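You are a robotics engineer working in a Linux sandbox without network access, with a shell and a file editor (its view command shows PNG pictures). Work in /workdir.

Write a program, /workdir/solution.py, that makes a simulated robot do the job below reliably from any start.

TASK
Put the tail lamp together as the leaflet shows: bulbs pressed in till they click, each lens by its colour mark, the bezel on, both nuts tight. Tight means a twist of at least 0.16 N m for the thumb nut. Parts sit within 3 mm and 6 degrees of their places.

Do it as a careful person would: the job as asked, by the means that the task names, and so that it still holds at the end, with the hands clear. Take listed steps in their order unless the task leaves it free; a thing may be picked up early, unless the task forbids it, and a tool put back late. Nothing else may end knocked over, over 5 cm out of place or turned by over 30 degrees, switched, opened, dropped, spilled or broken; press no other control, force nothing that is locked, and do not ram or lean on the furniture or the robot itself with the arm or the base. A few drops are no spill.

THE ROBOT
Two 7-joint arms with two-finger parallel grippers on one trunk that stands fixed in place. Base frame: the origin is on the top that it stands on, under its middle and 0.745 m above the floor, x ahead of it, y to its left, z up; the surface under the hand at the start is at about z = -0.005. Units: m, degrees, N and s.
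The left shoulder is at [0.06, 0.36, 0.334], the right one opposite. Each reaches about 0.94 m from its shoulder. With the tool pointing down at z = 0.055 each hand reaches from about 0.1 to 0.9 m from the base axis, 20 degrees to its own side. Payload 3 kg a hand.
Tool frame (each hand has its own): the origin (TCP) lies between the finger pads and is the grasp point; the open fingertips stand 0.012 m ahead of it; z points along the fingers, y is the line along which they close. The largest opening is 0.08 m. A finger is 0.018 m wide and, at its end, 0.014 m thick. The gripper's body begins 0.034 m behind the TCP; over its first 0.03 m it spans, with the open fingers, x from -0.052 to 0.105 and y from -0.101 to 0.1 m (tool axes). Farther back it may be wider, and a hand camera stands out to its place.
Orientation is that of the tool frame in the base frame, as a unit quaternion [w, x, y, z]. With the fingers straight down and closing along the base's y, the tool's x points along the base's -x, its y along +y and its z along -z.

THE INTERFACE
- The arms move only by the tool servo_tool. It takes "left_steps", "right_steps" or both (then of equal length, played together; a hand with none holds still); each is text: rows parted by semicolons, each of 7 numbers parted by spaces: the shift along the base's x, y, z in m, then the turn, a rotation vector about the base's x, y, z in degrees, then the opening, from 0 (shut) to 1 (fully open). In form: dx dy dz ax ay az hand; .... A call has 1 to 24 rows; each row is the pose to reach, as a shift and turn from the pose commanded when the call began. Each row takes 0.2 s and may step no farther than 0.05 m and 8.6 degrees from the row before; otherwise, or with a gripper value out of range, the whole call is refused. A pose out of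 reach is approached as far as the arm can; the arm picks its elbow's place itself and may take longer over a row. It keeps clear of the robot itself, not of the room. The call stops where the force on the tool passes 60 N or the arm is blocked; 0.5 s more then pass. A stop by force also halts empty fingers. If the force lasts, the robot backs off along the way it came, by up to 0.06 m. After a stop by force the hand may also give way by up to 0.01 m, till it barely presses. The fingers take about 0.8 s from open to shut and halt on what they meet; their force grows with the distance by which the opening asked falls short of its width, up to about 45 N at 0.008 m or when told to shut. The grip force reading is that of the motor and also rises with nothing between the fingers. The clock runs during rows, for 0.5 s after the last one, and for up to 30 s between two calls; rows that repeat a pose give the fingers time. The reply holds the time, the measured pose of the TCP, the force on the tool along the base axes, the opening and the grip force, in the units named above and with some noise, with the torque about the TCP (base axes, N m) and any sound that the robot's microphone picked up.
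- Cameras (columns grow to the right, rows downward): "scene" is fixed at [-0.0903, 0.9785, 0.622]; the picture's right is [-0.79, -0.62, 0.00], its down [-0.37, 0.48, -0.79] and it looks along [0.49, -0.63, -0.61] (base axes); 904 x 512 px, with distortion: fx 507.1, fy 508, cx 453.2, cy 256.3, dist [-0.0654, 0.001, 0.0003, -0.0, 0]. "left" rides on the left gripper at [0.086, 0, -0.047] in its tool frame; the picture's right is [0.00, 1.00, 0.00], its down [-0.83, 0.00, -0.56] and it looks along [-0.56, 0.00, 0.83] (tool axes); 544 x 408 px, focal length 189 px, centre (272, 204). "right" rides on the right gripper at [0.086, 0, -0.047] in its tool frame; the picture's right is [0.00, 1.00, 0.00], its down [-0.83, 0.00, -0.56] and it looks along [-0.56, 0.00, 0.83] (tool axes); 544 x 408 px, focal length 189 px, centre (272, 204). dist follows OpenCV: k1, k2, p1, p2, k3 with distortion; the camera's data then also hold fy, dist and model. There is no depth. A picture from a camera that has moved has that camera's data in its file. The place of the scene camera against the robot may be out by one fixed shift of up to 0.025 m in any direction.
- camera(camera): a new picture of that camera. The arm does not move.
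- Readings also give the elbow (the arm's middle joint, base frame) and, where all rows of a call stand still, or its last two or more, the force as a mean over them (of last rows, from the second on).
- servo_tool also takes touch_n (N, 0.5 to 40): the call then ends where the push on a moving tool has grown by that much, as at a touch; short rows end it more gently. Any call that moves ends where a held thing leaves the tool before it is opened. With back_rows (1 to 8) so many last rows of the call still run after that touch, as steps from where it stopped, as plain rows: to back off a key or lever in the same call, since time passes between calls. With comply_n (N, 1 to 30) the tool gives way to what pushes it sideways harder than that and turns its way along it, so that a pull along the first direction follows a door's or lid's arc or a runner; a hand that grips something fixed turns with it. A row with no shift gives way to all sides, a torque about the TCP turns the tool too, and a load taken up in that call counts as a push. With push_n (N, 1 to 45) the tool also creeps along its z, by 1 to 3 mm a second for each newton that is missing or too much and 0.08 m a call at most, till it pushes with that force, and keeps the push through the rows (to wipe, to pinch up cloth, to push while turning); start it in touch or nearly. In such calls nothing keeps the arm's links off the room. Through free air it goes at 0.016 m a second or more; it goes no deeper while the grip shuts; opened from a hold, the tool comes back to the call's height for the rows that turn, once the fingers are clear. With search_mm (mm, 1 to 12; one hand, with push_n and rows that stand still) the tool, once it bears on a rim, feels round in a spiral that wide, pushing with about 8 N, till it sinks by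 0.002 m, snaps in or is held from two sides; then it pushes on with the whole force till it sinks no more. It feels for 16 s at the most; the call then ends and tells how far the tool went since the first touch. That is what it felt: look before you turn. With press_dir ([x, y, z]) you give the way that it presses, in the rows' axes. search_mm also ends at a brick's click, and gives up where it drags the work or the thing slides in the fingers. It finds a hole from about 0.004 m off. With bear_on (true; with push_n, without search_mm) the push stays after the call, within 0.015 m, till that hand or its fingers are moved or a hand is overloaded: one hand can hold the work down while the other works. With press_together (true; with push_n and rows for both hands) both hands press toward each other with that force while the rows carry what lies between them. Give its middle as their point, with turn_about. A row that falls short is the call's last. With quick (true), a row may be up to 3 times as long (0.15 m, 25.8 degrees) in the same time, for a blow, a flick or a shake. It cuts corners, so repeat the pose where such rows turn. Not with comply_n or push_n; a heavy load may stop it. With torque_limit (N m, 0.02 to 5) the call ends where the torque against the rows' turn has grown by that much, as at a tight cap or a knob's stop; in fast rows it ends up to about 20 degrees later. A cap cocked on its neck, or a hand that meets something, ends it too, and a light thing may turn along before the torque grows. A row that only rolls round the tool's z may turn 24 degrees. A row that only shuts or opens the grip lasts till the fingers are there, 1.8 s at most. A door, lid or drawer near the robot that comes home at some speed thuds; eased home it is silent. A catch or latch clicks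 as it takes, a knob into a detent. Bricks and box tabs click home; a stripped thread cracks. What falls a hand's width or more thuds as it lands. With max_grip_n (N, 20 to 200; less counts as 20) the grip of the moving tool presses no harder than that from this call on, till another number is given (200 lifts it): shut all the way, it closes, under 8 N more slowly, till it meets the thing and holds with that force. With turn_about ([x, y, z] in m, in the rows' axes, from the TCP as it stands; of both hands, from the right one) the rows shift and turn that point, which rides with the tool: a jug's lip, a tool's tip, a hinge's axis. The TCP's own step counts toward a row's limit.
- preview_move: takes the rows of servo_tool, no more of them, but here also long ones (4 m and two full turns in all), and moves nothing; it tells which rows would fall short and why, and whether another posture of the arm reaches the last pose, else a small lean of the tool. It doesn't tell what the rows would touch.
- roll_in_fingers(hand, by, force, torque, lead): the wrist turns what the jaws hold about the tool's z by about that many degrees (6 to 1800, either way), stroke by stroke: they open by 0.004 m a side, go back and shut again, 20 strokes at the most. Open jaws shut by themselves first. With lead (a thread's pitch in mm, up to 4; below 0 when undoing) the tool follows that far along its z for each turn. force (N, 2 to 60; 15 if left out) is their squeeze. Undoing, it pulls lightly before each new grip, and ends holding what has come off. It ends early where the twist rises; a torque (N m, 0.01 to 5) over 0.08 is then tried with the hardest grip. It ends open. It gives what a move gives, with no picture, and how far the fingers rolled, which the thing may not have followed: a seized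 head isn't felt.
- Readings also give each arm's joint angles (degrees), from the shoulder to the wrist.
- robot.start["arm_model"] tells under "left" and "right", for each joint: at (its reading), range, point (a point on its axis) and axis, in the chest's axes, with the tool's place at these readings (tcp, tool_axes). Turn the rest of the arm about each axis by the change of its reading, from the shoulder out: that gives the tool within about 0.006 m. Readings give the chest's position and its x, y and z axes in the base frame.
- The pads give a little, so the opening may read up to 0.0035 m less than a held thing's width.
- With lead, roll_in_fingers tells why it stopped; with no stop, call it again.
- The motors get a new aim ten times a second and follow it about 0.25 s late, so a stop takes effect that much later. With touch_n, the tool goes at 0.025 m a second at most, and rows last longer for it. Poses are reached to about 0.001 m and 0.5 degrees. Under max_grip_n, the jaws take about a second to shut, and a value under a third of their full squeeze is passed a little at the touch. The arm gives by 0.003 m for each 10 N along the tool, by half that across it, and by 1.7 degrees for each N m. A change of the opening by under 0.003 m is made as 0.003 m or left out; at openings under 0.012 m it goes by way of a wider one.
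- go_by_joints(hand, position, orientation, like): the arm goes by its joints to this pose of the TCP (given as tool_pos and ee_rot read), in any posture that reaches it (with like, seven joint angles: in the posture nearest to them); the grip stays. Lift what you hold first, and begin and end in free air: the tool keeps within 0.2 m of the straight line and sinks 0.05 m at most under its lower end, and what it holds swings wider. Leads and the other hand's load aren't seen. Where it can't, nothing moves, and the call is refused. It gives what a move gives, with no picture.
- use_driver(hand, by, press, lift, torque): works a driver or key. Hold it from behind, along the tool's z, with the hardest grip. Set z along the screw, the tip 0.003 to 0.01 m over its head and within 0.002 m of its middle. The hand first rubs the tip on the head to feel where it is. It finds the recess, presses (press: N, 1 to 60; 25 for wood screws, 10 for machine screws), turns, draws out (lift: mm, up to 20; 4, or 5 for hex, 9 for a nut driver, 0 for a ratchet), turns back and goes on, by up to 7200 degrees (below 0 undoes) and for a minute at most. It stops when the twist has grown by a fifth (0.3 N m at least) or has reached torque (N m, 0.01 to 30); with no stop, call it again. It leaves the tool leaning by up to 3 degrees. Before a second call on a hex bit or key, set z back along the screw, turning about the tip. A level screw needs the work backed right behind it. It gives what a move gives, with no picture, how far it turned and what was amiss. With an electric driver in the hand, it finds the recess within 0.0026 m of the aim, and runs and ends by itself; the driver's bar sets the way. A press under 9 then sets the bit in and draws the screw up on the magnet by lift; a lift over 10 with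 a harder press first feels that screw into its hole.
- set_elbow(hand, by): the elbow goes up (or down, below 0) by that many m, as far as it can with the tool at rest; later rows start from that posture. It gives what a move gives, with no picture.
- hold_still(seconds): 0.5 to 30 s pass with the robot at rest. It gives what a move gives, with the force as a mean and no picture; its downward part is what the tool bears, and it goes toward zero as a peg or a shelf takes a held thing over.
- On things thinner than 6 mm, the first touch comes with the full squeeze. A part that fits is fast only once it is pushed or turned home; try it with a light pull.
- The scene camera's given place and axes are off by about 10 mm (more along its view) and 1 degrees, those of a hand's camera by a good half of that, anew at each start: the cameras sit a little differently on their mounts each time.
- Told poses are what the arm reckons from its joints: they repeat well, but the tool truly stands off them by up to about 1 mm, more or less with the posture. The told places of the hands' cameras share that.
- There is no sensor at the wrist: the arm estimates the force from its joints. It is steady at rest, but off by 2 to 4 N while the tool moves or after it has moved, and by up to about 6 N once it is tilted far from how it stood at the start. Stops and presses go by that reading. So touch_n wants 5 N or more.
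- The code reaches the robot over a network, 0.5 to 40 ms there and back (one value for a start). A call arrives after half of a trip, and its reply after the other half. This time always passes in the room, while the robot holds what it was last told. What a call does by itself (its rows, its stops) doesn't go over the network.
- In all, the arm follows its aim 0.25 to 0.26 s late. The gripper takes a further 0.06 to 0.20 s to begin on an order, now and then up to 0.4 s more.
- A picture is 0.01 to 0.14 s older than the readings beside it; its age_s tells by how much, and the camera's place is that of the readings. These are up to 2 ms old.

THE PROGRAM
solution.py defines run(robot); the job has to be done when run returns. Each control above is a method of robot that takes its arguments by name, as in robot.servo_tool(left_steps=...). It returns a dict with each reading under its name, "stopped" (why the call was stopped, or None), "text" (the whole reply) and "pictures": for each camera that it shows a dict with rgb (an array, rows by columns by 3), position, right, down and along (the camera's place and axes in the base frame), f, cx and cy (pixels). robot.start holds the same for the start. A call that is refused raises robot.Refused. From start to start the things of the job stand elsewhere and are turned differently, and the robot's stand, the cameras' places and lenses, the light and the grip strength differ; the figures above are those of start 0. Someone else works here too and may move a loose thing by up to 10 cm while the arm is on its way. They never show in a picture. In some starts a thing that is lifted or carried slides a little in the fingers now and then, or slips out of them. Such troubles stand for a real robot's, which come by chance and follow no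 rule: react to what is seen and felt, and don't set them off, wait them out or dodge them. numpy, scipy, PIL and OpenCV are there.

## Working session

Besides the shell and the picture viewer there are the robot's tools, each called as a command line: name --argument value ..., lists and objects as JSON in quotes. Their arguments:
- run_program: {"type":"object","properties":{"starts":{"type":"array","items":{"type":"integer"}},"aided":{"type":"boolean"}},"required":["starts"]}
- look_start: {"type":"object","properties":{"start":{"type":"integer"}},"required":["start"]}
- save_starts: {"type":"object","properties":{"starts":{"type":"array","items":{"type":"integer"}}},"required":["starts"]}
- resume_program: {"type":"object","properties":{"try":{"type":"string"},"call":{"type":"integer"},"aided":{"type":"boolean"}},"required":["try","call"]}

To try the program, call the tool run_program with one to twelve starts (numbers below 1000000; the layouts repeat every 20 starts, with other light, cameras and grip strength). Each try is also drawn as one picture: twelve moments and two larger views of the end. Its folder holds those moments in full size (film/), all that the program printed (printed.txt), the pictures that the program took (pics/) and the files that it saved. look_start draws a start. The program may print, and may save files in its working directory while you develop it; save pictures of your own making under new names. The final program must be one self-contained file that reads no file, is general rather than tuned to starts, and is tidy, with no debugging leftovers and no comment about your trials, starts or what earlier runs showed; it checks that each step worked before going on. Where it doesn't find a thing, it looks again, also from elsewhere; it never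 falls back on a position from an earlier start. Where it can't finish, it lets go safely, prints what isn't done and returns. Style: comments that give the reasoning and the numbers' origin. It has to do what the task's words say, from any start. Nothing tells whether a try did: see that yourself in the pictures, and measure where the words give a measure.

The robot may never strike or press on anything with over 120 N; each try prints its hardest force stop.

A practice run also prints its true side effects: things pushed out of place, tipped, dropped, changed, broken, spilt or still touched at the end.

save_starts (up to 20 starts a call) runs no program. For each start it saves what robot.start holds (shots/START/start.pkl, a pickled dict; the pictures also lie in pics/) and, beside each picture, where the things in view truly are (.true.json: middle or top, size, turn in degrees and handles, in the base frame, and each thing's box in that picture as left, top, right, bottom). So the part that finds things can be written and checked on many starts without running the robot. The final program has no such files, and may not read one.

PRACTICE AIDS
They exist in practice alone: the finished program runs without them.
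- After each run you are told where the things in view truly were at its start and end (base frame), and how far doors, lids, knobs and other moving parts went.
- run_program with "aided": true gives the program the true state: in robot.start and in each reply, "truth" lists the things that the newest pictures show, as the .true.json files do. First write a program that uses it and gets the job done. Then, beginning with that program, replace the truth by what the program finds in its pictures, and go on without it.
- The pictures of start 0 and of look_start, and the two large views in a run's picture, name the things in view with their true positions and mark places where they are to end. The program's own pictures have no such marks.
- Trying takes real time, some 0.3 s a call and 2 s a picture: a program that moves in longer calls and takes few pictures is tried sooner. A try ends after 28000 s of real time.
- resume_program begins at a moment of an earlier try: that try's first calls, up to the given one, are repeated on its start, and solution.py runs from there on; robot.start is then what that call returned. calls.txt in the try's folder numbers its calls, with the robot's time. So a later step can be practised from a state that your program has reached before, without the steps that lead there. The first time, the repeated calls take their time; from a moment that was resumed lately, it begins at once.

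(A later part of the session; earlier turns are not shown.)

```bash
cd /workdir && wc -l src/*.py && cat src/a_head.py src/b_parts.py src/c_view.py
```

```text
  121 src/a_head.py
  150 src/b_parts.py
  160 src/c_view.py
   73 src/d_calib.py
  109 src/e_find.py
  230 src/f_arm.py
  212 src/g_bench.py
  527 src/h_job.py
 1582 total
"""Assemble the tail lamp: bulbs, lenses, bezel, thumb nuts, in the leaflet's order.

Everything is located with the hand cameras, which are calibrated first. The left
hand fits the parts; the right one holds a part that lay on its side while the left
takes it anew from the top. Lengths are in m, angles in degrees, in the base frame.
"""
import contextlib
import copy
import itertools
from dataclasses import dataclass, field, replace

import cv2
import numpy as np
from scipy import ndimage
from scipy.optimize import least_squares
from scipy.spatial import Delaunay, cKDTree
from scipy.spatial.transform import Rotation

X, Y, UP = np.eye(3)


class Setback(Exception):
    """A step did not work out; its caller may try again."""


# ---------------------------------------------------------------- geometry

def turn(axis, degrees):
    return Rotation.from_rotvec(np.multiply(axis, degrees), degrees=True).as_matrix()


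def unit(v):
    return v / np.maximum(np.linalg.norm(v, axis=-1, keepdims=True), 1e-12)


def heading(v):
    return np.degrees(np.arctan2(v[1], v[0]))


def wrap(degrees):
    return (degrees + 180) % 360 - 180


def angle_between(a, b):
    return np.degrees(np.arccos(np.clip(unit(a) @ unit(b), -1, 1)))


def flat_distance(a, b):
    return np.linalg.norm(np.asarray(a)[..., :2] - np.asarray(b)[..., :2], axis=-1)


class Pose:
    """A frame: origin p and axes R (columns). Calling it maps local points out."""

    def __init__(self, p=(0, 0, 0), R=np.eye(3)):
        self.p, self.R = np.array(p, float), np.array(R, float)

    def __call__(self, points):
        return np.asarray(points) @ self.R.T + self.p

    def __mul__(self, other):
        return Pose(self(other.p), self.R @ other.R)

    def inverse(self):
        return Pose(-self.p @ self.R, self.R.T)

    def local(self, points):
        return (np.asarray(points) - self.p) @ self.R

    def shifted(self, by):
        return Pose(self.p + by, self.R)

    def at_height(self, z):
        return Pose([*self.p[:2], z], self.R)

    def moved(self, twist):
        """Shifted by twist[:3] and turned about its origin by twist[3:] (degrees)."""
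        return Pose(self.p + twist[:3], turn(twist[3:], 1) @ self.R)

    def turned(self, degrees):
        return Pose(self.p, turn(UP, degrees) @ self.R)

    def twist_to(self, other):
        return np.r_[other.p - self.p, Rotation.from_matrix(other.R @ self.R.T).as_rotvec(degrees=True)]

    @property
    def axis(self):
        return self.R[:, 2]


def pointing_down(p, yaw, pitch=0):
    """A tool pose whose camera faces along the heading yaw; pitch tips its view downward."""
    return Pose(p, turn(UP, yaw) @ turn(Y, 180 + pitch))


def circle(radius, z, x=0.0, count=48):
    a = np.arange(count) * 2 * np.pi / count
    return np.c_[x + radius * np.cos(a), radius * np.sin(a), np.full(count, z)]


def circle_edge(radius, z, x=0.0, count=32):
    """An edge is an array of rows: a point on it and its direction there."""
    points = circle(radius, z, x, count)
    return np.c_[points, unit(np.roll(points, -1, 0) - np.roll(points, 1, 0))]


NO_EDGES = np.zeros((0, 6))


def line_edge(a, b, count):
    a, b = np.array(a, float), np.array(b, float)
    share = (np.arange(count)[:, None] + 1) / (count + 1)
    return np.c_[a + share * (b - a), np.tile(unit(b - a), (count, 1))]


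def frame_edge(half_x, half_y, z):
    """The sides of a level rectangle, with a point at each corner and about every 5 mm."""
    corners = np.array([[1, 1, 1], [-1, 1, 1], [-1, -1, 1], [1, -1, 1]]) * [half_x, half_y, z]
    points = np.vstack([np.linspace(a, b, int(np.linalg.norm(b - a) / 0.005), endpoint=False)
                        for a, b in zip(corners, np.roll(corners, -1, 0))])
    return np.c_[points, unit(np.roll(points, -1, 0) - points)]

# ---------------------------------------------------------------- the hand's shape (tool frame)

# A finger's tip and its slanting shank, generously, with y counted from the pad's face.
FINGER = [np.array([[x, y, z] for x in (-0.011, 0.011) for y, z in outline]) for outline in (
    [(-0.0015, 0.014), (0.016, 0.014), (-0.0015, -0.009), (0.016, -0.009)],
    [(0.006, -0.005), (0.017, -0.004), (0.013, -0.036), (0.029, -0.026), (0.029, -0.036)])]
PALM_EDGE = np.array([0.03, 0, -0.032])
WRIST = np.array([0, 0, -0.21])
HAND_RADIUS = 0.115  # of palm and camera round the tool's axis


def clearance(tool, opening, points):
    """The least distance of these points from the hand, taken as boxes: fingertips, shanks, palm, camera."""
    boxes = np.array([[-10, 10, 15, 12], [-11, 11, 27, -8], [-33, 33, 101, -34], [-52, 105, 30, -34]]) / 1000
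    boxes[:2, 2] += opening / 2
    back, front, side, bottom = boxes.T[..., None]
    x, y, z = tool.local(points).T
    beyond = np.array([np.maximum(back - x, x - front), abs(y) - side, z - bottom])
    return np.min(np.linalg.norm(np.maximum(beyond, 0), axis=0) + np.minimum(beyond.max(0), 0))


# The edges that the camera sees of the open hand's dark pads, eight points on each.
PAD_EDGES = np.vstack([line_edge(*np.multiply(ends, [1, side, 1]) / 1000, 8) for side in (-1, 1) for ends in (
    [(9.44, 41, 8.93), (9.44, 48.84, 8.93)], [(9.44, 48.84, 5), (9.44, 48.84, -4)],
    [(8.4, 48.84, -5.03), (-8.4, 48.84, -5.03)], [(-9.44, 48.84, -5.03), (-9.44, 41, -5.03)],
    [(-9.44, 40.44, -4), (-9.44, 40.44, 1)])])


# ---------------------------------------------------------------- the things' shapes, measured in close-ups

def turned(*profile, x=0.0):
    """A convex solid of revolution from pairs of radius and height in mm."""
    return np.vstack([circle(radius / 1000, z / 1000, x) for radius, z in profile])


def block(half_x, half_y, bottom, top):
    return np.vstack([frame_edge(half_x, half_y, z)[:, :3] for z in (bottom, top)])


def paleness(rgb):
    """In ratios, so that a white part stands out from the tray in the shade too."""
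    return np.log(rgb.min(-1) + 15)


def blueness(rgb):
    return np.clip(4 * np.log((rgb[..., 2] + 10) / (rgb[..., 1] + 10)), -1, 1)


def paperiness(rgb):
    return np.clip(2.5 - 15 * np.ptp(rgb, axis=-1) / (rgb.max(-1) + 20), 0, 1) * np.clip(rgb.min(-1) / 60 - 1, 0, 1)


def hue_between(low, high):
    """Makes a measure of how strongly a colour has a hue in this range, where red is 0 and yellow 60."""
    def likeness(rgb):
        red, green, blue = np.moveaxis(rgb, -1, 0)
        hue = np.degrees(np.arctan2(np.sqrt(3) * (green - blue), 2 * red - green - blue))
        return np.clip(np.minimum(hue - low, high - hue) / 6 + 0.5, 0, 1) * np.ptp(rgb, axis=-1) / (rgb.max(-1) + 20)
    return likeness


@dataclass(eq=False)
class Kind:
    """A kind of thing. Its z axis is up when it is mounted."""
    name: str
    likeness: object     # tells its colour from the ground's
    inside: np.ndarray   # seen from above: points that have that colour,
    outside: np.ndarray  # and points beside them that have not
    rests: list          # the ways it can lie: the tilt of its axis, its origin's height over the ground
    pieces: list         # convex solids, from its foot to its top
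    edges: np.ndarray = field(default_factory=NO_EDGES.copy)       # further edges, seen from its top
    foot_edges: np.ndarray = field(default_factory=NO_EDGES.copy)  # and from its foot
    width: float = 0.0   # between the pads
    hold: float = 0.0    # the TCP's height over its origin: the fingertips stay off what it stands on
    waist: float = 0.0   # where along its axis to take it when it has toppled
    yaws: tuple = (0,)   # the turns in which to look for it

    @property
    def is_round(self):
        return len(self.yaws) == 1

    @property
    def outline(self):
        """What to fit on the table: a bulb's base mirrors the tray or is hidden, so it is left out."""
        return replace(self, pieces=self.pieces[1:]) if self is BULB else self

    @property
    def sole(self):
        return self.pieces[0] * [0.9, 0.9, 1]

    @property
    def solids(self):
        """The room that it takes. Beads along its face stand for a shape that has no convex pieces."""
        return self.pieces or [turned((4, -8), (4, 0))[::6] + point for point in self.inside]


SOCKETS, STUDS = (-0.056, 0.0, 0.056), (-0.108, 0.108)  # along the body and the bezel
MARKS = np.array([[x, -0.0395, 0.0085] for x in SOCKETS])
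TRAY_FLOOR = 0.004
BULB_BASE, NUT_NECK = 0.0148, 0.0142  # diameters

BULB = Kind("bulb", paleness, turned((1, 0), (5, 0), (9, 0)), turned((17, 0)), [(78, 0.0125), (0, 0.0285)],
            [turned((7.3, -27.6), (7.3, -11.6)),
             turned((7.3, -11.6), (11.45, -6.1), (12.2, -3.15), (12.2, 3.85), (10.05, 8), (4.25, 12))],
            width=0.0245, hold=0.004)
LENSES = [Kind(f"{colour} lens", likeness, turned((3, 8), (11, 8), (18, 8)), turned((31, 8)),
               [(0, 0.024), (95, 0.0238), (180, 0.024)],
               [turned((26, -23.9), (26, -21.9)), turned((22.9, -21.9), (22.9, 10.15), (19, 18.3), (9.65, 23.4))],
               foot_edges=circle_edge(0.0205, -0.0239),
               width=0.046, hold=-0.001, waist=-0.005)  # the pads stay on the wall: they can catch on the edge under the dome
          for colour, likeness in (("white", paleness), ("red", hue_between(-25, 13)), ("orange", hue_between(14, 48)))]
NUT = Kind("thumb nut", hue_between(29, 75), turned((5.5, 3), (8, 3)), turned((16, 3)),
           [(0, 0.009), (90, 0.0112), (180, 0.009), (56, 0.011)],
           [turned((7.1, -9.15), (7.1, -3)), turned((11.25, -3), (11.25, 9.15))],
           *(circle_edge(0.00295, z, count=10) for z in (0.00915, -0.00915)), width=0.0226, hold=0.0075, waist=0.003)

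BEZEL_RIM = np.vstack([circle_edge(0.0295, 0.004, x) for x in SOCKETS])
BEZEL_ENDS = np.vstack([circle_edge(0.011, 0.004, x, 16) for x in STUDS])
BEZEL = Kind("bezel", paleness,
             np.vstack([turned((26.5, 4), x=x) for x in SOCKETS]
                       + [circle(0.007, 0.004, share * x, 14) for x in STUDS for share in (0.84, 0.89, 1)]),
             np.vstack([turned((19, 4), (34, 4), x=x) for x in SOCKETS] + [turned((16, 4), x=x) for x in STUDS]),
             [(0, 0.011)], [],
             np.vstack([BEZEL_RIM[abs(BEZEL_RIM[:, 1]) > 0.013], BEZEL_ENDS[abs(BEZEL_ENDS[:, 0]) > 0.107]]
                       + [circle_edge(0.0235, 0.004, x) for x in SOCKETS]
                       + [circle_edge(0.0035, 0.004, x, 12) for x in STUDS]
                       + [line_edge((x, y, 0.004), (0.8 * x, y, 0.004), 6) for x in STUDS for y in (-0.011, 0.011)]),
             width=0.0575, hold=0.002, yaws=range(-90, 90, 3))
BODY = Kind("lamp body", blueness,  # its flange, which no part covers
            np.vstack([np.linspace([-0.122, y, 0.008], [0.122, y, 0.008]) for y in (-0.043, -0.038, 0.038, 0.043)]),
            frame_edge(0.137, 0.057, 0.008)[:, :3], [(0, 0)],
            [block(0.1278, 0.0478, 0.002, 0.008), block(0.121, 0.0305, 0.01, 0.0157)]
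            + [turned((18.6, 23.5), x=x) for x in SOCKETS]
            + [turned((8.2, 19.3), x=x) for x in STUDS] + [turned((2.8, 19), (2.8, 37.4), x=x) for x in STUDS],
            np.vstack([circle_edge(radius, z, x, 20) for x in SOCKETS for radius, z in ((0.0077, 0.028), (0.0165, 0.0232))]
                      + [line_edge(mark + (x, -0.005, 0), mark + (x, 0.005, 0), 8) for mark in MARKS for x in (-0.0142, 0.0142)]),
            width=0.0625, hold=0.0245, yaws=range(-90, 90, 3))
# An A3 sheet that leans back along its x axis; the origin is the middle of its foot.
LEAFLET = Kind("leaflet", paperiness, np.linspace([0.008, -0.205, 0], [0.008, 0.205, 0], 60),
               np.vstack([np.linspace([-0.008, -0.21, 0], [-0.008, 0.21, 0], 60)]
                         + [np.linspace([0.005, side * 0.218, 0], [0.005, side * 0.24, 0], 10) for side in (-1, 1)]),
               [(0, 0)], [np.vstack([np.linspace([0, y, 0.003], [0.14, y, 0.265], 25) for y in np.linspace(-0.21, 0.21, 29)])],
               yaws=range(-40, 40, 2))
# The trays' rims and the rings for the bulbs matter only because a finger could land on them.
TRAYS = [Kind("tray", lambda rgb: 1.0 - is_mat(rgb), frame_edge(x - 0.006, y - 0.006, 0.01)[:, :3],
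              frame_edge(x + 0.006, y + 0.006, 0.01)[:, :3], [(0, 0)], [block(x, y, 0.004, 0.014)],
              frame_edge(x - 0.004, y - 0.004, 0.014), yaws=range(-90, 90, 3)) for x, y in ((0.145, 0.135), (0.14, 0.085))]
RING = Kind("ring", paleness, turned((9.8, 0)), turned((15, 0), (4, 0)), [(0, 0.01)],
            [turned((11.8, 0))], circle_edge(0.008, 0, count=12))

# ---------------------------------------------------------------- pictures

def sample(image, uv):
    """Interpolated pixel values at uv (any shape that ends in 2)."""
    flat = np.clip(uv.reshape(-1, 2), -1000, 2000).astype(np.float32)
    count = len(flat)
    flat = np.resize(flat, (count // 1024 + 1, 1024, 2))
    values = cv2.remap(image, flat, None, cv2.INTER_LINEAR, borderMode=cv2.BORDER_REPLICATE)
    return values.reshape(-1, *image.shape[2:])[:count].reshape(uv.shape[:-1] + image.shape[2:])


def is_mat(rgb):
    red, green, blue = np.moveaxis(rgb, -1, 0)
    return (green > 1.12 * red + 2) & (green > 0.93 * blue)


class View:
    """A hand camera's picture with the camera's and the tool's pose."""

    def __init__(self, picture, tool, gap, correction, cast):
        self.rgb = cv2.GaussianBlur(np.float32(picture["rgb"] / cast), (0, 0), 0.7)
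        self.told = Pose(picture["position"], np.c_[picture["right"], picture["down"], picture["along"]])
        self.focal = picture["f"]
        # The told centre counts from the picture's corner, indices from a pixel's middle.
        self.centre = np.array([picture["cx"], picture["cy"]]) - 0.5
        self.tool, self.gap = tool, gap
        self.correct(correction)

    def correct(self, correction):
        """Place the camera, and mask the picture's border and the hand itself."""
        self.camera = self.told * correction
        self.clear = np.zeros(self.rgb.shape[:2], np.uint8)
        self.clear[3:-3, 3:-3] = 1
        self.hide([self.tool((finger + Y * self.gap / 2) * [1, side, 1]) for side in (-1, 1) for finger in FINGER])
        self.clear[int(self.project(self.tool(PALM_EDGE))[1]):] = 0

    def hide(self, convex_pieces):
        for points in convex_pieces:
            ahead = points[self.camera.local(points)[:, 2] > 0.01]
            if len(ahead):
                outline = cv2.convexHull(np.int32(self.project(ahead).round()))
                cv2.fillConvexPoly(self.clear, outline, 0)
                cv2.polylines(self.clear, [outline], True, 0, 3)

    def without(self, things):
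        """The same view with these things masked."""
        view = copy.copy(self)
        view.clear = self.clear.copy()
        view.hide([thing.pose(solid) for thing in things for solid in thing.kind.solids])
        return view

    def project(self, points):
        local = self.camera.local(points)
        return local[..., :2] / np.maximum(local[..., 2:], 0.005) * self.focal + self.centre

    def shows(self, uv):
        return sample(self.clear, uv) > 0

    def sees_foot(self, pose):
        return pose.local(self.camera.p)[2] < 0

    def on_level(self, uv, z):
        """Where the rays through these pixels meet the height z."""
        rays = np.c_[(uv - self.centre) / self.focal, np.ones(len(uv))] @ self.camera.R.T
        return self.camera.p + rays * ((z - self.camera.p[2]) / np.minimum(rays[:, 2:], -1e-3))

    def trace(self, pose, edge):
        """The rows of an edge that are in sight, with their pixels and their normals in the picture."""
        uv = self.project(pose(edge[:, :3]))
        along = unit(self.project(pose(edge[:, :3] + 1e-4 * edge[:, 3:])) - uv)
        seen = self.shows(uv)
        return edge[seen], uv[seen], along[seen, ::-1] * [1, -1]


def colour_steps(image, uv, normals, reach):
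    """Along each pixel's normal, every half pixel: the contrast of a step in colour there, and its exact offset."""
    steps = np.arange(-reach - 1, reach + 1.1, 0.5)
    lines = uv[:, None] + steps[:, None] * normals[:, None]
    along = normals[:, None, ::-1] * [1, -1]
    colours = sample(image, np.stack([lines - along, lines, lines + along])).mean(0)
    change = colours[:, 2:] - colours[:, :-2]
    # A change of hue counts threefold: shadows hardly make one.
    grey = change.mean(2, keepdims=True)
    slope = np.linalg.norm(grey + 3 * (change - grey), axis=2) / (colours.mean((1, 2))[:, None] + 40)
    before, middle, after = slope[:, :-2], slope[:, 1:-1], slope[:, 2:]
    to_crest = 0.25 * (after - before) / np.maximum(2 * middle - before - after, 1e-9)
    return middle * ((middle >= before) & (middle > after)), steps[2:-2] + np.clip(to_crest, -0.25, 0.25)


def clarity(contrast):
    """From 0 for the pictures' grain to 1 for a plain edge."""
    return np.clip(contrast / 0.08 - 0.25, 0, 1)


def find_edges(image, uv, normals, reach):
    """For each pixel: how far along its normal the nearest clear step in colour lies, and its clarity."""
    contrasts, offsets = colour_steps(image, uv, normals, reach)
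    best = np.arange(len(uv)), np.argmax(contrasts * np.exp(-(offsets / reach) ** 2), 1)
    return offsets[best], clarity(contrasts[best])


def outlines(kind, pose, view):
    """The edges along which this view sees the shape's pieces end, less what the shape hides itself."""
    edges = [NO_EDGES]
    for piece in kind.pieces[::-1 if view.sees_foot(pose) else 1]:
        uv = np.float32(view.project(pose(piece)))
        hull = cv2.convexHull(uv, returnPoints=False).ravel()
        loop = np.r_[hull, hull[0]]
        sides = np.diff(uv[loop], axis=0)
        outward = unit(sides)[:, ::-1] * [1, -1]
        limits = (uv[hull] * outward).sum(1) + 1
        edges = [edge[(view.project(pose(edge[:, :3])) @ outward.T > limits).any(1)] for edge in edges]
        run = np.r_[0, np.cumsum(np.linalg.norm(sides, axis=1))]
        stations = np.linspace(0, run[-1], int(np.clip(4 * np.sqrt(run[-1]), 12, 150)), endpoint=False)
        before, at, after = (np.transpose([np.interp((stations + ahead) % run[-1], run, c) for c in piece[loop].T])
                             for ahead in (-0.5, 0, 0.5))
        edges.append(np.c_[at, unit(after - before)])
    return np.vstack(edges)


def probe(kind, pose, views, play, measure, reach):
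    """Measure across the shape's edges in all views. First comes how far each part of the play moves each edge."""
    found = []
    for view in views:
        on_face = kind.foot_edges if view.sees_foot(pose) else kind.edges
        edge, uv, normals = view.trace(pose, np.vstack([on_face, outlines(kind, pose, view)]))
        if len(edge) > 5:
            slopes = [100 * ((view.project(pose.moved(nudge)(edge[:, :3])) - uv) * normals).sum(1)
                      for nudge in np.diag(play) / 100]
            found.append((np.transpose(slopes), *measure(view.rgb, uv, normals, reach)))
    return [np.concatenate(column) for column in zip(*found)] or (np.zeros((1, 6)), np.zeros(1), np.zeros(1))


SCATTER = np.random.default_rng(0).normal(size=(400, 6)) * np.linspace(0, 1, 400)[:, None] ** 0.25


def fit(kind, pose, views, play, reach=8):
    """Pull a shape onto the edges in the views; play says by how much each part of a twist may be off.

    Returns the pose and the share of the shape's edges that the pictures bear out.
    """
    first, step = pose, np.zeros(6)
    # A search over the whole play comes first, or the shape may lock on to a neighbouring edge.
    slopes, contrasts, _ = probe(kind, pose, views, play, colour_steps, reach)
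    if not slopes.any():
        return pose, 0.0
    rewards = np.pad(ndimage.gaussian_filter1d(clarity(contrasts), 2, mode="constant"), ((0, 0), (1, 1)))
    for spread in (0.8, 0.3, 0.1):
        trials = step + spread * SCATTER
        cells = np.int32(np.clip(2 * (trials @ slopes.T + reach) + 1.5, 0, 4 * reach + 2))
        step = trials[np.argmax(rewards[np.arange(len(slopes)), cells].mean(1) - 0.002 * (trials ** 2).sum(1))]
    for reach in (2, 1.5, 1.5):
        pose = pose.moved(step * play)
        slopes, offsets, strengths = probe(kind, pose, views, play, find_edges, reach)
        used, step = first.twist_to(pose) / play, np.zeros(6)
        for tolerance in (2, 1, 1):
            weights = strengths / (1 + ((offsets - slopes @ step) / tolerance) ** 2) ** 2
            step = np.linalg.solve(slopes.T * weights @ slopes + np.eye(6), slopes.T * weights @ offsets - used)
    return pose.moved(step * play), np.mean(strengths * np.exp(-(offsets - slopes @ step) ** 2))
```

```bash
cd /workdir && cat src/h_job.py
```

```text
# ---------------------------------------------------------------- the job

# Where the left hand looks from: azimuth and radius round its column, yaw and pitch.
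STATIONS = [(60, 0.38, 0, 25), (25, 0.38, 0, 25), (-10, 0.35, 0, 30), (-45, 0.38, 0, 25),
            (-58, 0.53, 0, 25), (-66, 0.66, 0, 20), (-50, 0.35, 80, 0)]
# For each part: the height of its origin when it is mounted, how far above that it is clear of the lamp,
# and how far above it the hand may stop once it has found its seat: a bulb is yet to be pressed home, a
# nut to be screwed, and under the bezel the fingertips land on the body's ridge 5 mm early.
SEATS = {BULB: (0.044, 0.02, 0.005), **dict.fromkeys(LENSES, (0.04, 0.047, 0.004)),
         BEZEL: (0.023, 0.05, 0.008), NUT: (0.036, 0.018, 0.008)}
THREAD_PITCH = 0.001  # M6
THREAD = 6 * 360      # a nut's turn from where it catches down to the bezel
TIGHT = 0.16          # N m, as the task asks
STROKE = 48           # half a stroke on a nut; any wider, the fingers would sweep the lens
NUDGE = 6             # a step in tightening it
OVER_RIM = 0.0065     # a grasp on a small part has to be this much higher to clear a tray's rim
LEAN, TIP = 13, 55    # how far a hand near the table can pitch, with its camera going down and going up
TRIES = 12            # for each part


def seat_of(kind, x=0.0):
    return Thing(kind, Pose([x, 0, SEATS[kind][0]]))


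@dataclass
class Grasp:
    pose: Pose
    width: float
    cost: float = 0.0        # how much worse than the ideal it is, as a loss of clearance
    makeshift: bool = False  # good only for moving the thing into the open
    leeway: float = 0.002    # how much higher it still holds, should the fingertips land on something
    opening: float = 0.0
    merit: float = 0.0


def grasps_for(thing):
    """The ways to take a thing from above."""
    kind, top = thing.kind, thing.pose.p + thing.kind.hold * UP
    lengthwise = heading(thing.pose.R[:, 0])
    if kind is BODY:
        return [Grasp(pointing_down(top, lengthwise + way), kind.width) for way in (0, 180)]
    if kind is BEZEL:  # its middle ring has 16 flats; held on the corners between them, it would swivel
        return [Grasp(pointing_down(top + up * UP, lengthwise + way + skew), kind.width, up + abs(skew) / 8000,
                      leeway=0.008 - up)
                for way in (0, 180) for skew in np.arange(-3, 4, 2) * 180 / 16 for up in (0, 0.003, 0.007)]
    if thing.is_upright:
        return [Grasp(pointing_down(top + up * UP, yaw), kind.width, up)
                for yaw in range(0, 360, 10) for up in ((0, OVER_RIM) if kind is NUT else (0,))]
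    waist = thing.pose(kind.waist * UP)
    top = np.r_[waist[:2], max(waist[2], thing.points[:, 2].min() + 0.012) + 0.004]
    lean = 0 if kind is BULB else -LEAN
    if thing.tilt > 150:
        yaws = range(0, 360, 10)
        # Beside a tray's rim, only the neck of a nut on its head stands out.
        return ([Grasp(pointing_down(top + up * UP, yaw, lean), kind.width, up) for yaw in yaws for up in (0, 0.004)]
                + [Grasp(pointing_down(top + 0.0085 * UP, yaw), NUT_NECK, 0.0085, True) for yaw in yaws if kind is NUT])
    # A lying part can be stood up only where its foot points away from the camera. Between a ring
    # and the rim any grasp has to do: with the fingertips above those, or from end to end.
    foot = heading(-thing.pose.axis)
    along, ends = turn(UP, foot) @ X, np.percentile(np.vstack(kind.pieces)[:, 2], (0, 100))
    return ([Grasp(pointing_down(top - back * along, foot + skew, lean), kind.width, abs(skew) / 8000 + back / 3)
             for skew in range(-20, 21, 5) for back in (0, 0.002, 0.004)]
            + [Grasp(pointing_down(top + up * UP, foot + way + skew), kind.width, 0.005 + abs(skew) / 4e4 + up / 6, True)
               for way in (0, 180) for skew in range(-40, 41, 10) for up in (0, OVER_RIM)]
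            + [Grasp(pointing_down(top - ends.mean() * along, foot + way), np.ptp(ends), 0.005, True) for way in (-90, 90)])


def clear_of_column(grasp):
    """Right beside the column an upright wrist would meet it, so there the hand leans outward."""
    if flat_distance(grasp.pose.p, COLUMN) > 0.175:
        return grasp
    return replace(grasp, pose=grasp.pose * Pose(R=turn(Y, -LEAN)), makeshift=True)


class Fitter:
    def __init__(self, robot):
        readings = dict(robot.start)
        self.left, self.right = Arm(robot, "left", readings), Arm(robot, "right", readings)
        self.bench = None
        self.held = None    # the part in the left hand; its pose counts from the tool
        self.grasp = None   # how and where that was picked up
        self.thread_left, self.slack_nuts = THREAD, 0
        # Setbacks in a row give chance a growing say in all choices, or the same mishap would recur.
        self.setbacks, self.dice = 0, np.random.default_rng(0)

    # ---- looking round

    def tour(self, offset):
        """Views of the whole table; the offset moves the stations on by so many degrees."""
        arm = self.left
        arm.refold(0)
        views = []
        for azimuth, radius, yaw, pitch in STATIONS:
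            arm.swing(pointing_down(arm.column + turn(UP, azimuth + offset) @ [radius, 0, 0.24], azimuth + yaw, pitch))
            views.append(arm.look())
        return views

    def survey(self, offset):
        """Look the table over. The first time, the same views calibrate the camera."""
        self.right.park()
        views = self.tour(offset)
        if not self.bench:
            cast = colour_cast(views)
            for view in views:
                view.rgb /= cast
            correction, table = calibrate(views)
            for view in views:
                view.correct(correction)
            self.left.cast, self.left.correction, self.bench = cast, correction, Bench(table)
        self.bench.update(views)

    # ---- picking up and putting down

    def misses_leaflet(self, goal):
        """Whether the hand keeps 2 cm from the leaflet on its way out from the gate; all else it passes over."""
        arm, sheet = self.left, self.bench.leaflet.points
        gate = arm.gate(*arm.bearings(goal)[1:], arm.fold_for(goal))
        way = np.linspace(0, gate.twist_to(arm.hover(goal)), 8)
        return all(clearance(gate.moved(twist), FULL_GAP, sheet) > 0.02 for twist in way)

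    def plan_grasp(self, thing):
        """The grasp that leaves the hand most room, up to the 5 mm that cover the errors of sight and arm."""
        arm, obstacles = self.left, self.bench.obstacles(but=thing)
        is_tall = obstacles[:, 2] > thing.pose.p[2] + 0.025  # only then can the palm meet it
        obstacles = obstacles[np.argsort(flat_distance(obstacles, thing.pose.p) - 0.07 * is_tall)[:3000]]
        options = []
        for grasp, spare in itertools.product(map(clear_of_column, grasps_for(thing)), (0.016, 0.007)):
            if arm.can_reach(grasp.pose) and self.misses_leaflet(grasp.pose):
                room = min(clearance(grasp.pose, grasp.width + spare, obstacles), 0.005)
                merit = room + 5 * min(room - 0.001, 0) + spare / 10 - grasp.cost - arm.strain(grasp.pose) / 2e5
                merit += 0.0003 * max(self.setbacks - 2, 0) * self.dice.uniform(-1, 1)
                options += [replace(grasp, opening=grasp.width + spare, merit=merit)] * bool(room > -0.003)
        if not options:
            raise Setback(f"the {thing.kind.name} is out of reach")
        return max(options, key=lambda option: option.merit)

    def take_hold(self, thing):
        """Close the left hand on a thing, looking twice on the way down: someone may move it."""
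        arm, name = self.left, thing.kind.name
        grasp = self.plan_grasp(thing)
        arm.grip(grasp.opening)
        arm.travel(grasp.pose)
        view = arm.look()
        if thing.has_toppled:
            self.bench.reconsider(thing, view)
        self.bench.follow(thing, view)
        grasp = self.plan_grasp(thing)
        print('  grasp', round(grasp.merit * 1e3, 1), round(grasp.cost * 1e3, 1), grasp.makeshift, np.round(arm.bearings(grasp.pose), 3))  # dbg
        arm.travel(grasp.pose)
        arm.grip(grasp.opening)
        if arm.lower(thing.top + 0.02):
            raise Setback(f"something is in the way to the {name}")
        before = thing.pose.p
        self.bench.follow(thing, arm.look())
        truth(thing)  # dbg
        goal = grasp.pose.shifted(thing.pose.p - before)
        arm.reach(goal.at_height(arm.aim.p[2]))
        if arm.lower(goal.p[2]) and arm.pose.p[2] > goal.p[2] + grasp.leeway:
            raise Setback(f"the fingers met something beside the {name}")
        arm.grip(0, 60 if thing.kind is BODY else 30)
        if abs(arm.gap - grasp.width) > 0.004:
            arm.grip(grasp.opening)
            raise Setback(f"the fingers missed the {name}")
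        return grasp

    def handiest(self, kind):
        things = [thing for thing in self.bench.loose if thing.kind is kind]
        if not things:
            raise Setback(f"no {kind.name} is to be seen")
        return max(things, key=lambda thing: self.plan_grasp(thing).merit)

    def fetch(self, thing):
        """Get a part into the left hand."""
        arm, grasp = self.left, self.take_hold(thing)
        self.bench.loose = [other for other in self.bench.loose if other is not thing]
        self.held, self.grasp = thing.carried_by(arm.pose.inverse()), replace(grasp, pose=arm.aim)
        self.held.pose.p[1] = 0  # the jaws centre it
        self.thread_left = THREAD
        arm.rise()
        self.feel_grip()
        if grasp.makeshift:
            # Lay it so that the wrist is as far from its limits now as at the proper grasp.
            spot = Pose(self.dice.choice(self.bench.open_spots(COLUMN)[:1 + 5 * self.setbacks]), grasp.pose.R)
            skew = wrap(heading(thing.pose.axis) - heading(spot.R[:, 0]))
            self.put_down(spot.turned(-45 - skew / 2 - arm.bearings(spot)[2]))
            raise Setback(f"the {thing.kind.name} had to be moved into the open")
        if thing.has_toppled:
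            self.tip_up()
            raise Setback(f"the {thing.kind.name} had toppled")

    def tip_up(self):
        """Set a toppled lens or nut down, tipped so far toward upright that it falls onto its next face."""
        arm, obstacles = self.left, self.bench.obstacles()
        # The wrist bends that far only with the fingers pointing away from the column.
        poses = [pointing_down(spot + 0.025 * UP, heading(spot - COLUMN) + yaw, TIP)
                 for spot in self.bench.open_spots(COLUMN)[::3] for yaw in (-100, -130, -160)]
        goal = max(poses, key=lambda pose: min(clearance(pose, FULL_GAP, obstacles), 0.02,
                                               *flat_distance(pose(WRIST), [COLUMN, POST]) - [FOLD_RADIUS, 0.22]))
        print('  tip', clearance(goal, FULL_GAP, obstacles), np.round(arm.bearings(goal), 3))  # dbg
        level = goal * Pose(R=turn(Y, -TIP))
        arm.travel(level)
        arm.slide(arm.hover(goal), spin=5)
        arm.unload(self.bench.table)
        self.held = None
        arm.slide(arm.hover(level), spin=5)

    def put_down(self, pose):
        self.left.set_down(pose.at_height(self.bench.table))
        self.held = None

    def feel_grip(self):
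        if self.left.gap < self.grasp.width - 0.006:  # emptied fingers may be only part way shut yet
            name, self.held = self.held.kind.name, None
            raise Setback(f"the {name} has slipped out of the fingers")

    def see_grip(self):
        """See how the part sits in the fingers, since it may slide; return the view with the part masked."""
        view, kind = self.left.look(), self.held.kind
        self.feel_grip()
        slack = play(0.001, 0.002, 6 if kind is BULB else 0.5, 1)
        pose, support = fit(kind, view.tool * self.held.pose, [view], slack)
        # If it isn't where it was, try in turn each way that it can move between the pads.
        for way in np.diag(play(0.003, 0.003, 4, 4))[[2, 0, 4, 5] * 2]:
            if support < 0.55:
                starts = [view.tool * (view.tool.inverse() * pose).moved(step * way) for step in range(-3, 4)]
                pose, support = max((fit(kind, start, [view], slack) for start in starts), key=lambda found: found[1])
        self.held.pose = view.tool.inverse() * pose
        print('  held', round(support, 2), (self.held.pose.p * 1e3).round(1), np.degrees(self.held.pose.axis[:2]).round(1))  # dbg
        truth(Thing(kind, pose))  # dbg
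        if support < CREDIBLE:
            raise Setback(f"the {kind.name} has shifted in the fingers")
        return view.without([self.held.carried_by(view.tool)])

    def stand_up(self):
        """The right hand holds a lying bulb's base like a vice, while the left swings round the ball to its top."""
        left, right = self.left, self.right
        # Midway between the arms, and high enough for an upright palm. A lying bulb's base dips by 12 degrees.
        ball, down = np.array([0.36, 0.05, 0.24]), turn(X, 12) @ -Y
        left.refold(0)
        left.swing(pointing_down(ball, -90))
        # The jaws may or may not have squared a bulb that they took askew.
        skew = -(left.aim * self.held.pose).axis[0] / 2
        vice = Pose(ball + 0.027 * down + 0.022 * skew * X, np.c_[-X, np.cross(down, X), -down])
        right.grip(0.032)
        right.swing(vice.shifted(0.06 * down), posture=[26, 21, -5, 153, 113, 101, -84])
        try:
            self.see_grip()
            left.reach(left.aim.shifted(ball - left.aim(self.held.pose.p)))
            right.reach(vice, step=0.005, touch_n=8)
            right.take_over(left, BULB_BASE)
            self.held = None
            left.reach(pointing_down(ball - BULB.hold * down, -90, -78) * Pose(R=turn(X, -np.degrees(skew))))
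            left.take_over(right, BULB.width)
            self.held = Thing(BULB, Pose(BULB.hold * UP, turn(Y, 180)))
        finally:
            right.slide(vice.shifted(0.06 * down), step=0.01)
        right.park()
        left.reach(pointing_down(ball, -90))  # by the joints, it may not tip a load so far
        left.swing(left.gate(-45, -45, 0).at_height(0.18))

    def make_room(self):
        """Move the bare body to a better place, if it lies too near the column or the leaflet to work on.

        It is slid, so that it cannot drop; should it stick, it is lifted the next time.
        """
        arm, bench = self.left, self.bench
        goal = bench.roomy_place()
        if np.allclose(bench.body.twist_to(goal), 0):
            return
        print('  move body', bench.body.twist_to(goal))  # dbg
        body = Thing(BODY, bench.body)
        self.take_hold(body)
        lift = 0.01 * (self.setbacks % 2)
        try:
            arm.reach(arm.aim.shifted(lift * UP), step=0.004)
            arm.reach(goal * body.pose.inverse() * arm.aim, step=0.008, spin=4)
            if lift:
                arm.lower(bench.table + BODY.hold - 0.005, force=10)  # till the table bears most of its weight
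        finally:
            arm.grip(FULL_GAP)
            arm.rise()
        bench.body = goal
        bench.follow_body(arm.look())

    # ---- mounting

    def tool_over(self, seat):
        """The tool's pose that has the held part, or else its own middle, on the seat.

        The jaws close across the body, where they miss the neighbours; of the two ways the easier
        is taken, and in a near tie the present one.
        """
        place = self.bench.body * seat.pose
        lengthwise = heading(place.R[:, 0])
        tool = min((pointing_down(place.p, lengthwise + yaw) for yaw in (0, 180)),
                   key=lambda pose: self.left.strain(pose) - 3 * pose.R[:, 0] @ self.left.aim.R[:, 0])
        if not self.held:
            return tool.shifted(seat.kind.hold * UP)
        part = tool * self.held.pose
        skew = 0 if seat.kind.is_round else wrap(2 * (lengthwise - heading(part.R[:, 0]))) / 2
        tool = tool.moved(np.r_[0, 0, 0, np.degrees(np.cross(part.axis, UP)) + skew * UP])
        return tool.shifted(place.p - tool(self.held.pose.p))

    def line_up(self, seat):
        """Bring the part over its seat. Both are in the same picture, so the camera's errors mostly cancel."""
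        arm = self.left
        arm.travel(self.tool_over(seat))
        for widely in (True, False):  # from low down, few edges tell the body's place along its length
            self.bench.follow_body(self.see_grip(), widely)
            truth(Thing(BODY, self.bench.body))  # dbg
            goal = self.tool_over(seat)
            if self.held.tilt < 165:  # leaning more, the palm would meet the neighbours
                raise Setback(f"the {seat.kind.name} sat askew in the fingers")
            arm.reach(goal.shifted(SEATS[seat.kind][1] * UP), step=0.01)
        return goal

    def slip_over(self, goal):
        """Work the bezel past the lenses' shoulders and the studs' tips; tell whether it stayed level.

        It meets them 31 and 18 mm above its seat and clears them by only 0.5 mm. Caught at one
        end, it tips in the fingers with no force to be felt, and would jam if it were pressed on.
        """
        arm = self.left
        arm.wiggle_past(goal.p[2] + 0.031)
        self.see_grip()  # any deeper, the lenses hide it
        print('  short', 0, round((arm.pose.p[2] - goal.p[2]) * 1e3, 1), 'off', (goal.local(arm.pose.p)[:2] * 1e3).round(1))  # dbg
        if self.held.carried_by(arm.pose).tilt > 1.7 or arm.pose.p[2] > goal.p[2] + 0.029:
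            return False
        arm.wiggle_past(goal.p[2] + 0.018)
        return True

    def feel_for_seat(self, seat, goal):
        """Lower the held part; if it stops high, press a little, then feel round. Tell whether it went in."""
        arm = self.left
        for force in (6, 12, None, 12):
            if force:
                arm.lower(goal.p[2] - 0.004, force)
            else:
                arm.follow([arm.aim] * 8, push_n=10, search_mm=5)
            print('  short', force or 'search', round((arm.pose.p[2] - goal.p[2]) * 1e3, 1), 'off', (goal.local(arm.pose.p)[:2] * 1e3).round(1))  # dbg
            self.feel_grip()
            if arm.pose.p[2] < goal.p[2] + SEATS[seat.kind][2]:
                return True
        return False

    def insert(self, seat):
        self.left.sounds = ""
        for _ in range(3):
            goal = self.line_up(seat)
            if (seat.kind is not BEZEL or self.slip_over(goal)) and self.feel_for_seat(seat, goal):
                return
        raise Setback(f"the {seat.kind.name} did not find its seat")

    def press_home(self, seat):
        """Press on the bulb's top with the shut fingers, which can't cant it as a grip can, till it clicks."""
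        arm = self.left
        arm.travel(self.tool_over(seat))
        arm.grip(0)
        if not arm.lower(seat.carried_by(self.bench.body).top + 0.005):
            raise Setback("there is no bulb in the socket")
        upright = arm.pose.p
        for _ in range(9):
            if "snap" in arm.sounds or "click" in arm.sounds:
                print('  click at', arm.read("wrist_force")[2])  # dbg
                arm.rise()
                arm.grip(FULL_GAP / 2)
                return
            # The arm gives 0.3 mm a newton, so a step adds 7 N; a push fit takes 42 N at the most.
            # It also gives sideways, which is made up for: a leaning bulb snaps upright with a hard jolt.
            if arm.read("wrist_force")[2] < 49:
                arm.slide(arm.aim.shifted(np.r_[1.3 * (upright - arm.pose.p)[:2], -0.002]), step=0.001)
        raise Setback("the bulb did not click")

    def turn_nut(self, axis, by, **options):
        """Turn the nut on about a point on its axis and let go; return the twist that it held against the wrist.

        The arm's estimate of the torque drifts by up to 0.25 N m as the joints move, but not at rest. So it
        is read twice in one pose, before and after the jaws open. After a stop it tells nothing: None.
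        """
        arm, before = self.left, self.left.pose
        goal = Pose(axis - THREAD_PITCH * by / 360 * UP, turn(UP, -by)) * arm.aim.shifted(-axis)
        ran, wound_up = arm.slide(goal, **options), arm.read("torque")[2]
        self.thread_left += before.twist_to(arm.pose)[5]
        arm.grip(NUT.width + 0.008)
        print('  stops', ('.' if by > NUDGE else f"{(wound_up - arm.read('torque')[2]) * 100:.0f},") if ran else '!', round(self.thread_left))  # dbg
        return wound_up - arm.read("torque")[2] if ran else None

    def grip_nut(self, middle, room, force):
        """Take the nut so that the hand can turn on by at least room degrees."""
        arm = self.left
        if middle.twist_to(arm.aim)[5] - room < -STROKE:
            arm.reach(middle.turned(STROKE).shifted(THREAD_PITCH * max(self.thread_left, 0) / 360 * UP))
        arm.grip(0, force)
        if arm.gap < NUT.width / 2:
            raise Setback("there is no nut on the stud")

    def screw_down(self, seat):
        """Run the nut down in long strokes with a light grip, then nudge it home; tell whether it is tight.

        Once it is down, each nudge adds some 0.08 N m, and a reading is good to about as much. So the last
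        ten are added up. They reach 1.25 N m at a twist of 0.4 N m, well over what is asked and half of what
        the thread bears; or at less, when the pads or the lamp keep slipping and no more is to be had.
        """
        arm = self.left
        if self.held:  # the thread has to catch before the fingers let go
            place, self.held = arm.pose(self.held.pose.p), None
            self.turn_nut(place, STROKE, torque_limit=1.5 * TIGHT)
        else:
            arm.grip(NUT.width + 0.008)
            arm.travel(self.tool_over(seat))
            self.bench.follow_body(arm.look())
            arm.travel(self.tool_over(seat))
            arm.lower(self.tool_over(seat).p[2] + THREAD_PITCH * max(self.thread_left, 0) / 360)
            place = arm.pose.p
        lowest = self.tool_over(seat)
        middle = Pose(place, lowest.R).at_height(lowest.p[2])
        twists, runs_free, fold = [], True, arm.fold
        end = min(self.thread_left, 0) - 270  # the count runs ahead of a nut that slips in the light grip
        while sum(twists[-10:]) < 1.25 and self.thread_left > end:
            stroke = min(self.thread_left - 3 * NUDGE, 2 * STROKE)
            if runs_free and stroke > NUDGE:
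                self.grip_nut(middle, 2 * STROKE, 25)
                runs_free = self.turn_nut(arm.aim.p, stroke, torque_limit=1.5 * TIGHT) is not None
                twists = []
            else:
                self.grip_nut(middle, NUDGE, 45)
                twists.append(self.turn_nut(arm.aim.p, NUDGE, spin=2) or 0)
                runs_free = twists[-1] < TIGHT / 2
                if max(twists) > TIGHT / 2 and self.bench.has_swung(arm.look(), middle.p):
                    break
        arm.reach(middle.turned(STROKE * fold))  # at the stroke's other end, a folded wrist has no room to rise
        return sum(twist >= TIGHT for twist in twists) >= 2

    def mount(self, seat):
        """Fit one part. After a setback it may be on its seat already, or caught on that seat's rim."""
        arm, bench = self.left, self.bench
        print('==', seat.kind.name)  # dbg
        part = bench.near_seat(seat, bench.views) if self.setbacks else None
        if not bench.sits_on(part, seat, SEATS[seat.kind][2] if seat.kind in (BULB, NUT) else IN_PLACE):
            if not bench.mounted and not part:
                self.make_room()
            self.fetch(part or self.handiest(seat.kind))
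            if seat.kind is BULB and self.held.tilt < 135:
                self.stand_up()
            self.insert(seat)
        is_slack = seat.kind is NUT and not self.screw_down(seat)
        if self.held:
            arm.let_go()
            self.held = None
        if seat.kind is BULB:
            self.press_home(seat)
        self.inspect(seat)
        bench.mounted.append(seat)
        self.slack_nuts += is_slack

    def inspect(self, seat):
        """See that a part sits on its seat; from all round, if one view leaves a doubt, as a highlight can."""
        bench = self.bench
        self.left.travel(self.tool_over(seat))
        view = self.left.look()
        with contextlib.suppress(Setback):
            bench.follow_body(view)
            if bench.sits_on(bench.near_seat(seat, [view]), seat):
                return
        self.survey(offset=0)
        if not bench.sits_on(bench.near_seat(seat, bench.views), seat):
            raise Setback(f"the {seat.kind.name} is not seen on its seat")

    # ---- the whole

    def free_hands(self):
        """Set down what the hands are left with."""
        left, right = self.left, self.right
        left.order("hold_still", seconds=1)  # fingers that have lost their load take that long to shut
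        if right.is_holding:
            left.park()
            spot = self.bench.open_spots(right.column)[0]
            right.set_down(pointing_down(spot, heading(spot - right.column)))
        if left.is_holding:
            self.put_down(self.grasp.pose)
        self.held = None

    def to_do(self):
        """The empty seats, in the leaflet's order."""
        seats = ([seat_of(BULB, x) for x in SOCKETS] + [seat_of(*lens) for lens in zip(self.bench.lens_order, SOCKETS)]
                 + [seat_of(BEZEL)] + [seat_of(NUT, x) for x in STUDS])
        return seats[len(self.bench.mounted):]

    def work(self):
        """Fit part after part. Any setback leads to a fresh look at everything, from other places in turn."""
        for arm in (self.right, self.left):
            arm.slide(arm.aim.at_height(max(arm.aim.p[2], 0.32)))  # over the leaflet's top
        while self.setbacks < TRIES:
            try:
                self.free_hands()
                self.survey(offset=(0, 4, -4)[self.setbacks % 3])
                for seat in self.to_do():
                    self.mount(seat)
                    self.setbacks = 0
                return
            except Setback as why:
                print(f"Setback: {why}.")
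                self.setbacks += 1

    def finish(self):
        """Let go, get the hands clear and tell what is left undone."""
        for step in (self.free_hands, self.right.park, self.left.park):
            try:
                step()
            except Setback as why:
                print(f"Setback: {why}.")
        done = [seat.kind for seat in self.bench.mounted] if self.bench else []
        undone = [f"{count - done.count(kind)} {kind.name} not fitted"
                  for kind, count in PARTS.items() if done.count(kind) < count]
        if self.slack_nuts:
            undone.append(f"{self.slack_nuts} {NUT.name} not felt to be tight")
        print(f"Not finished: {', '.join(undone)}." if undone else "The tail lamp is assembled.")


def run(robot):
    fitter = Fitter(robot)
    try:
        fitter.work()
    finally:
        fitter.finish()
```

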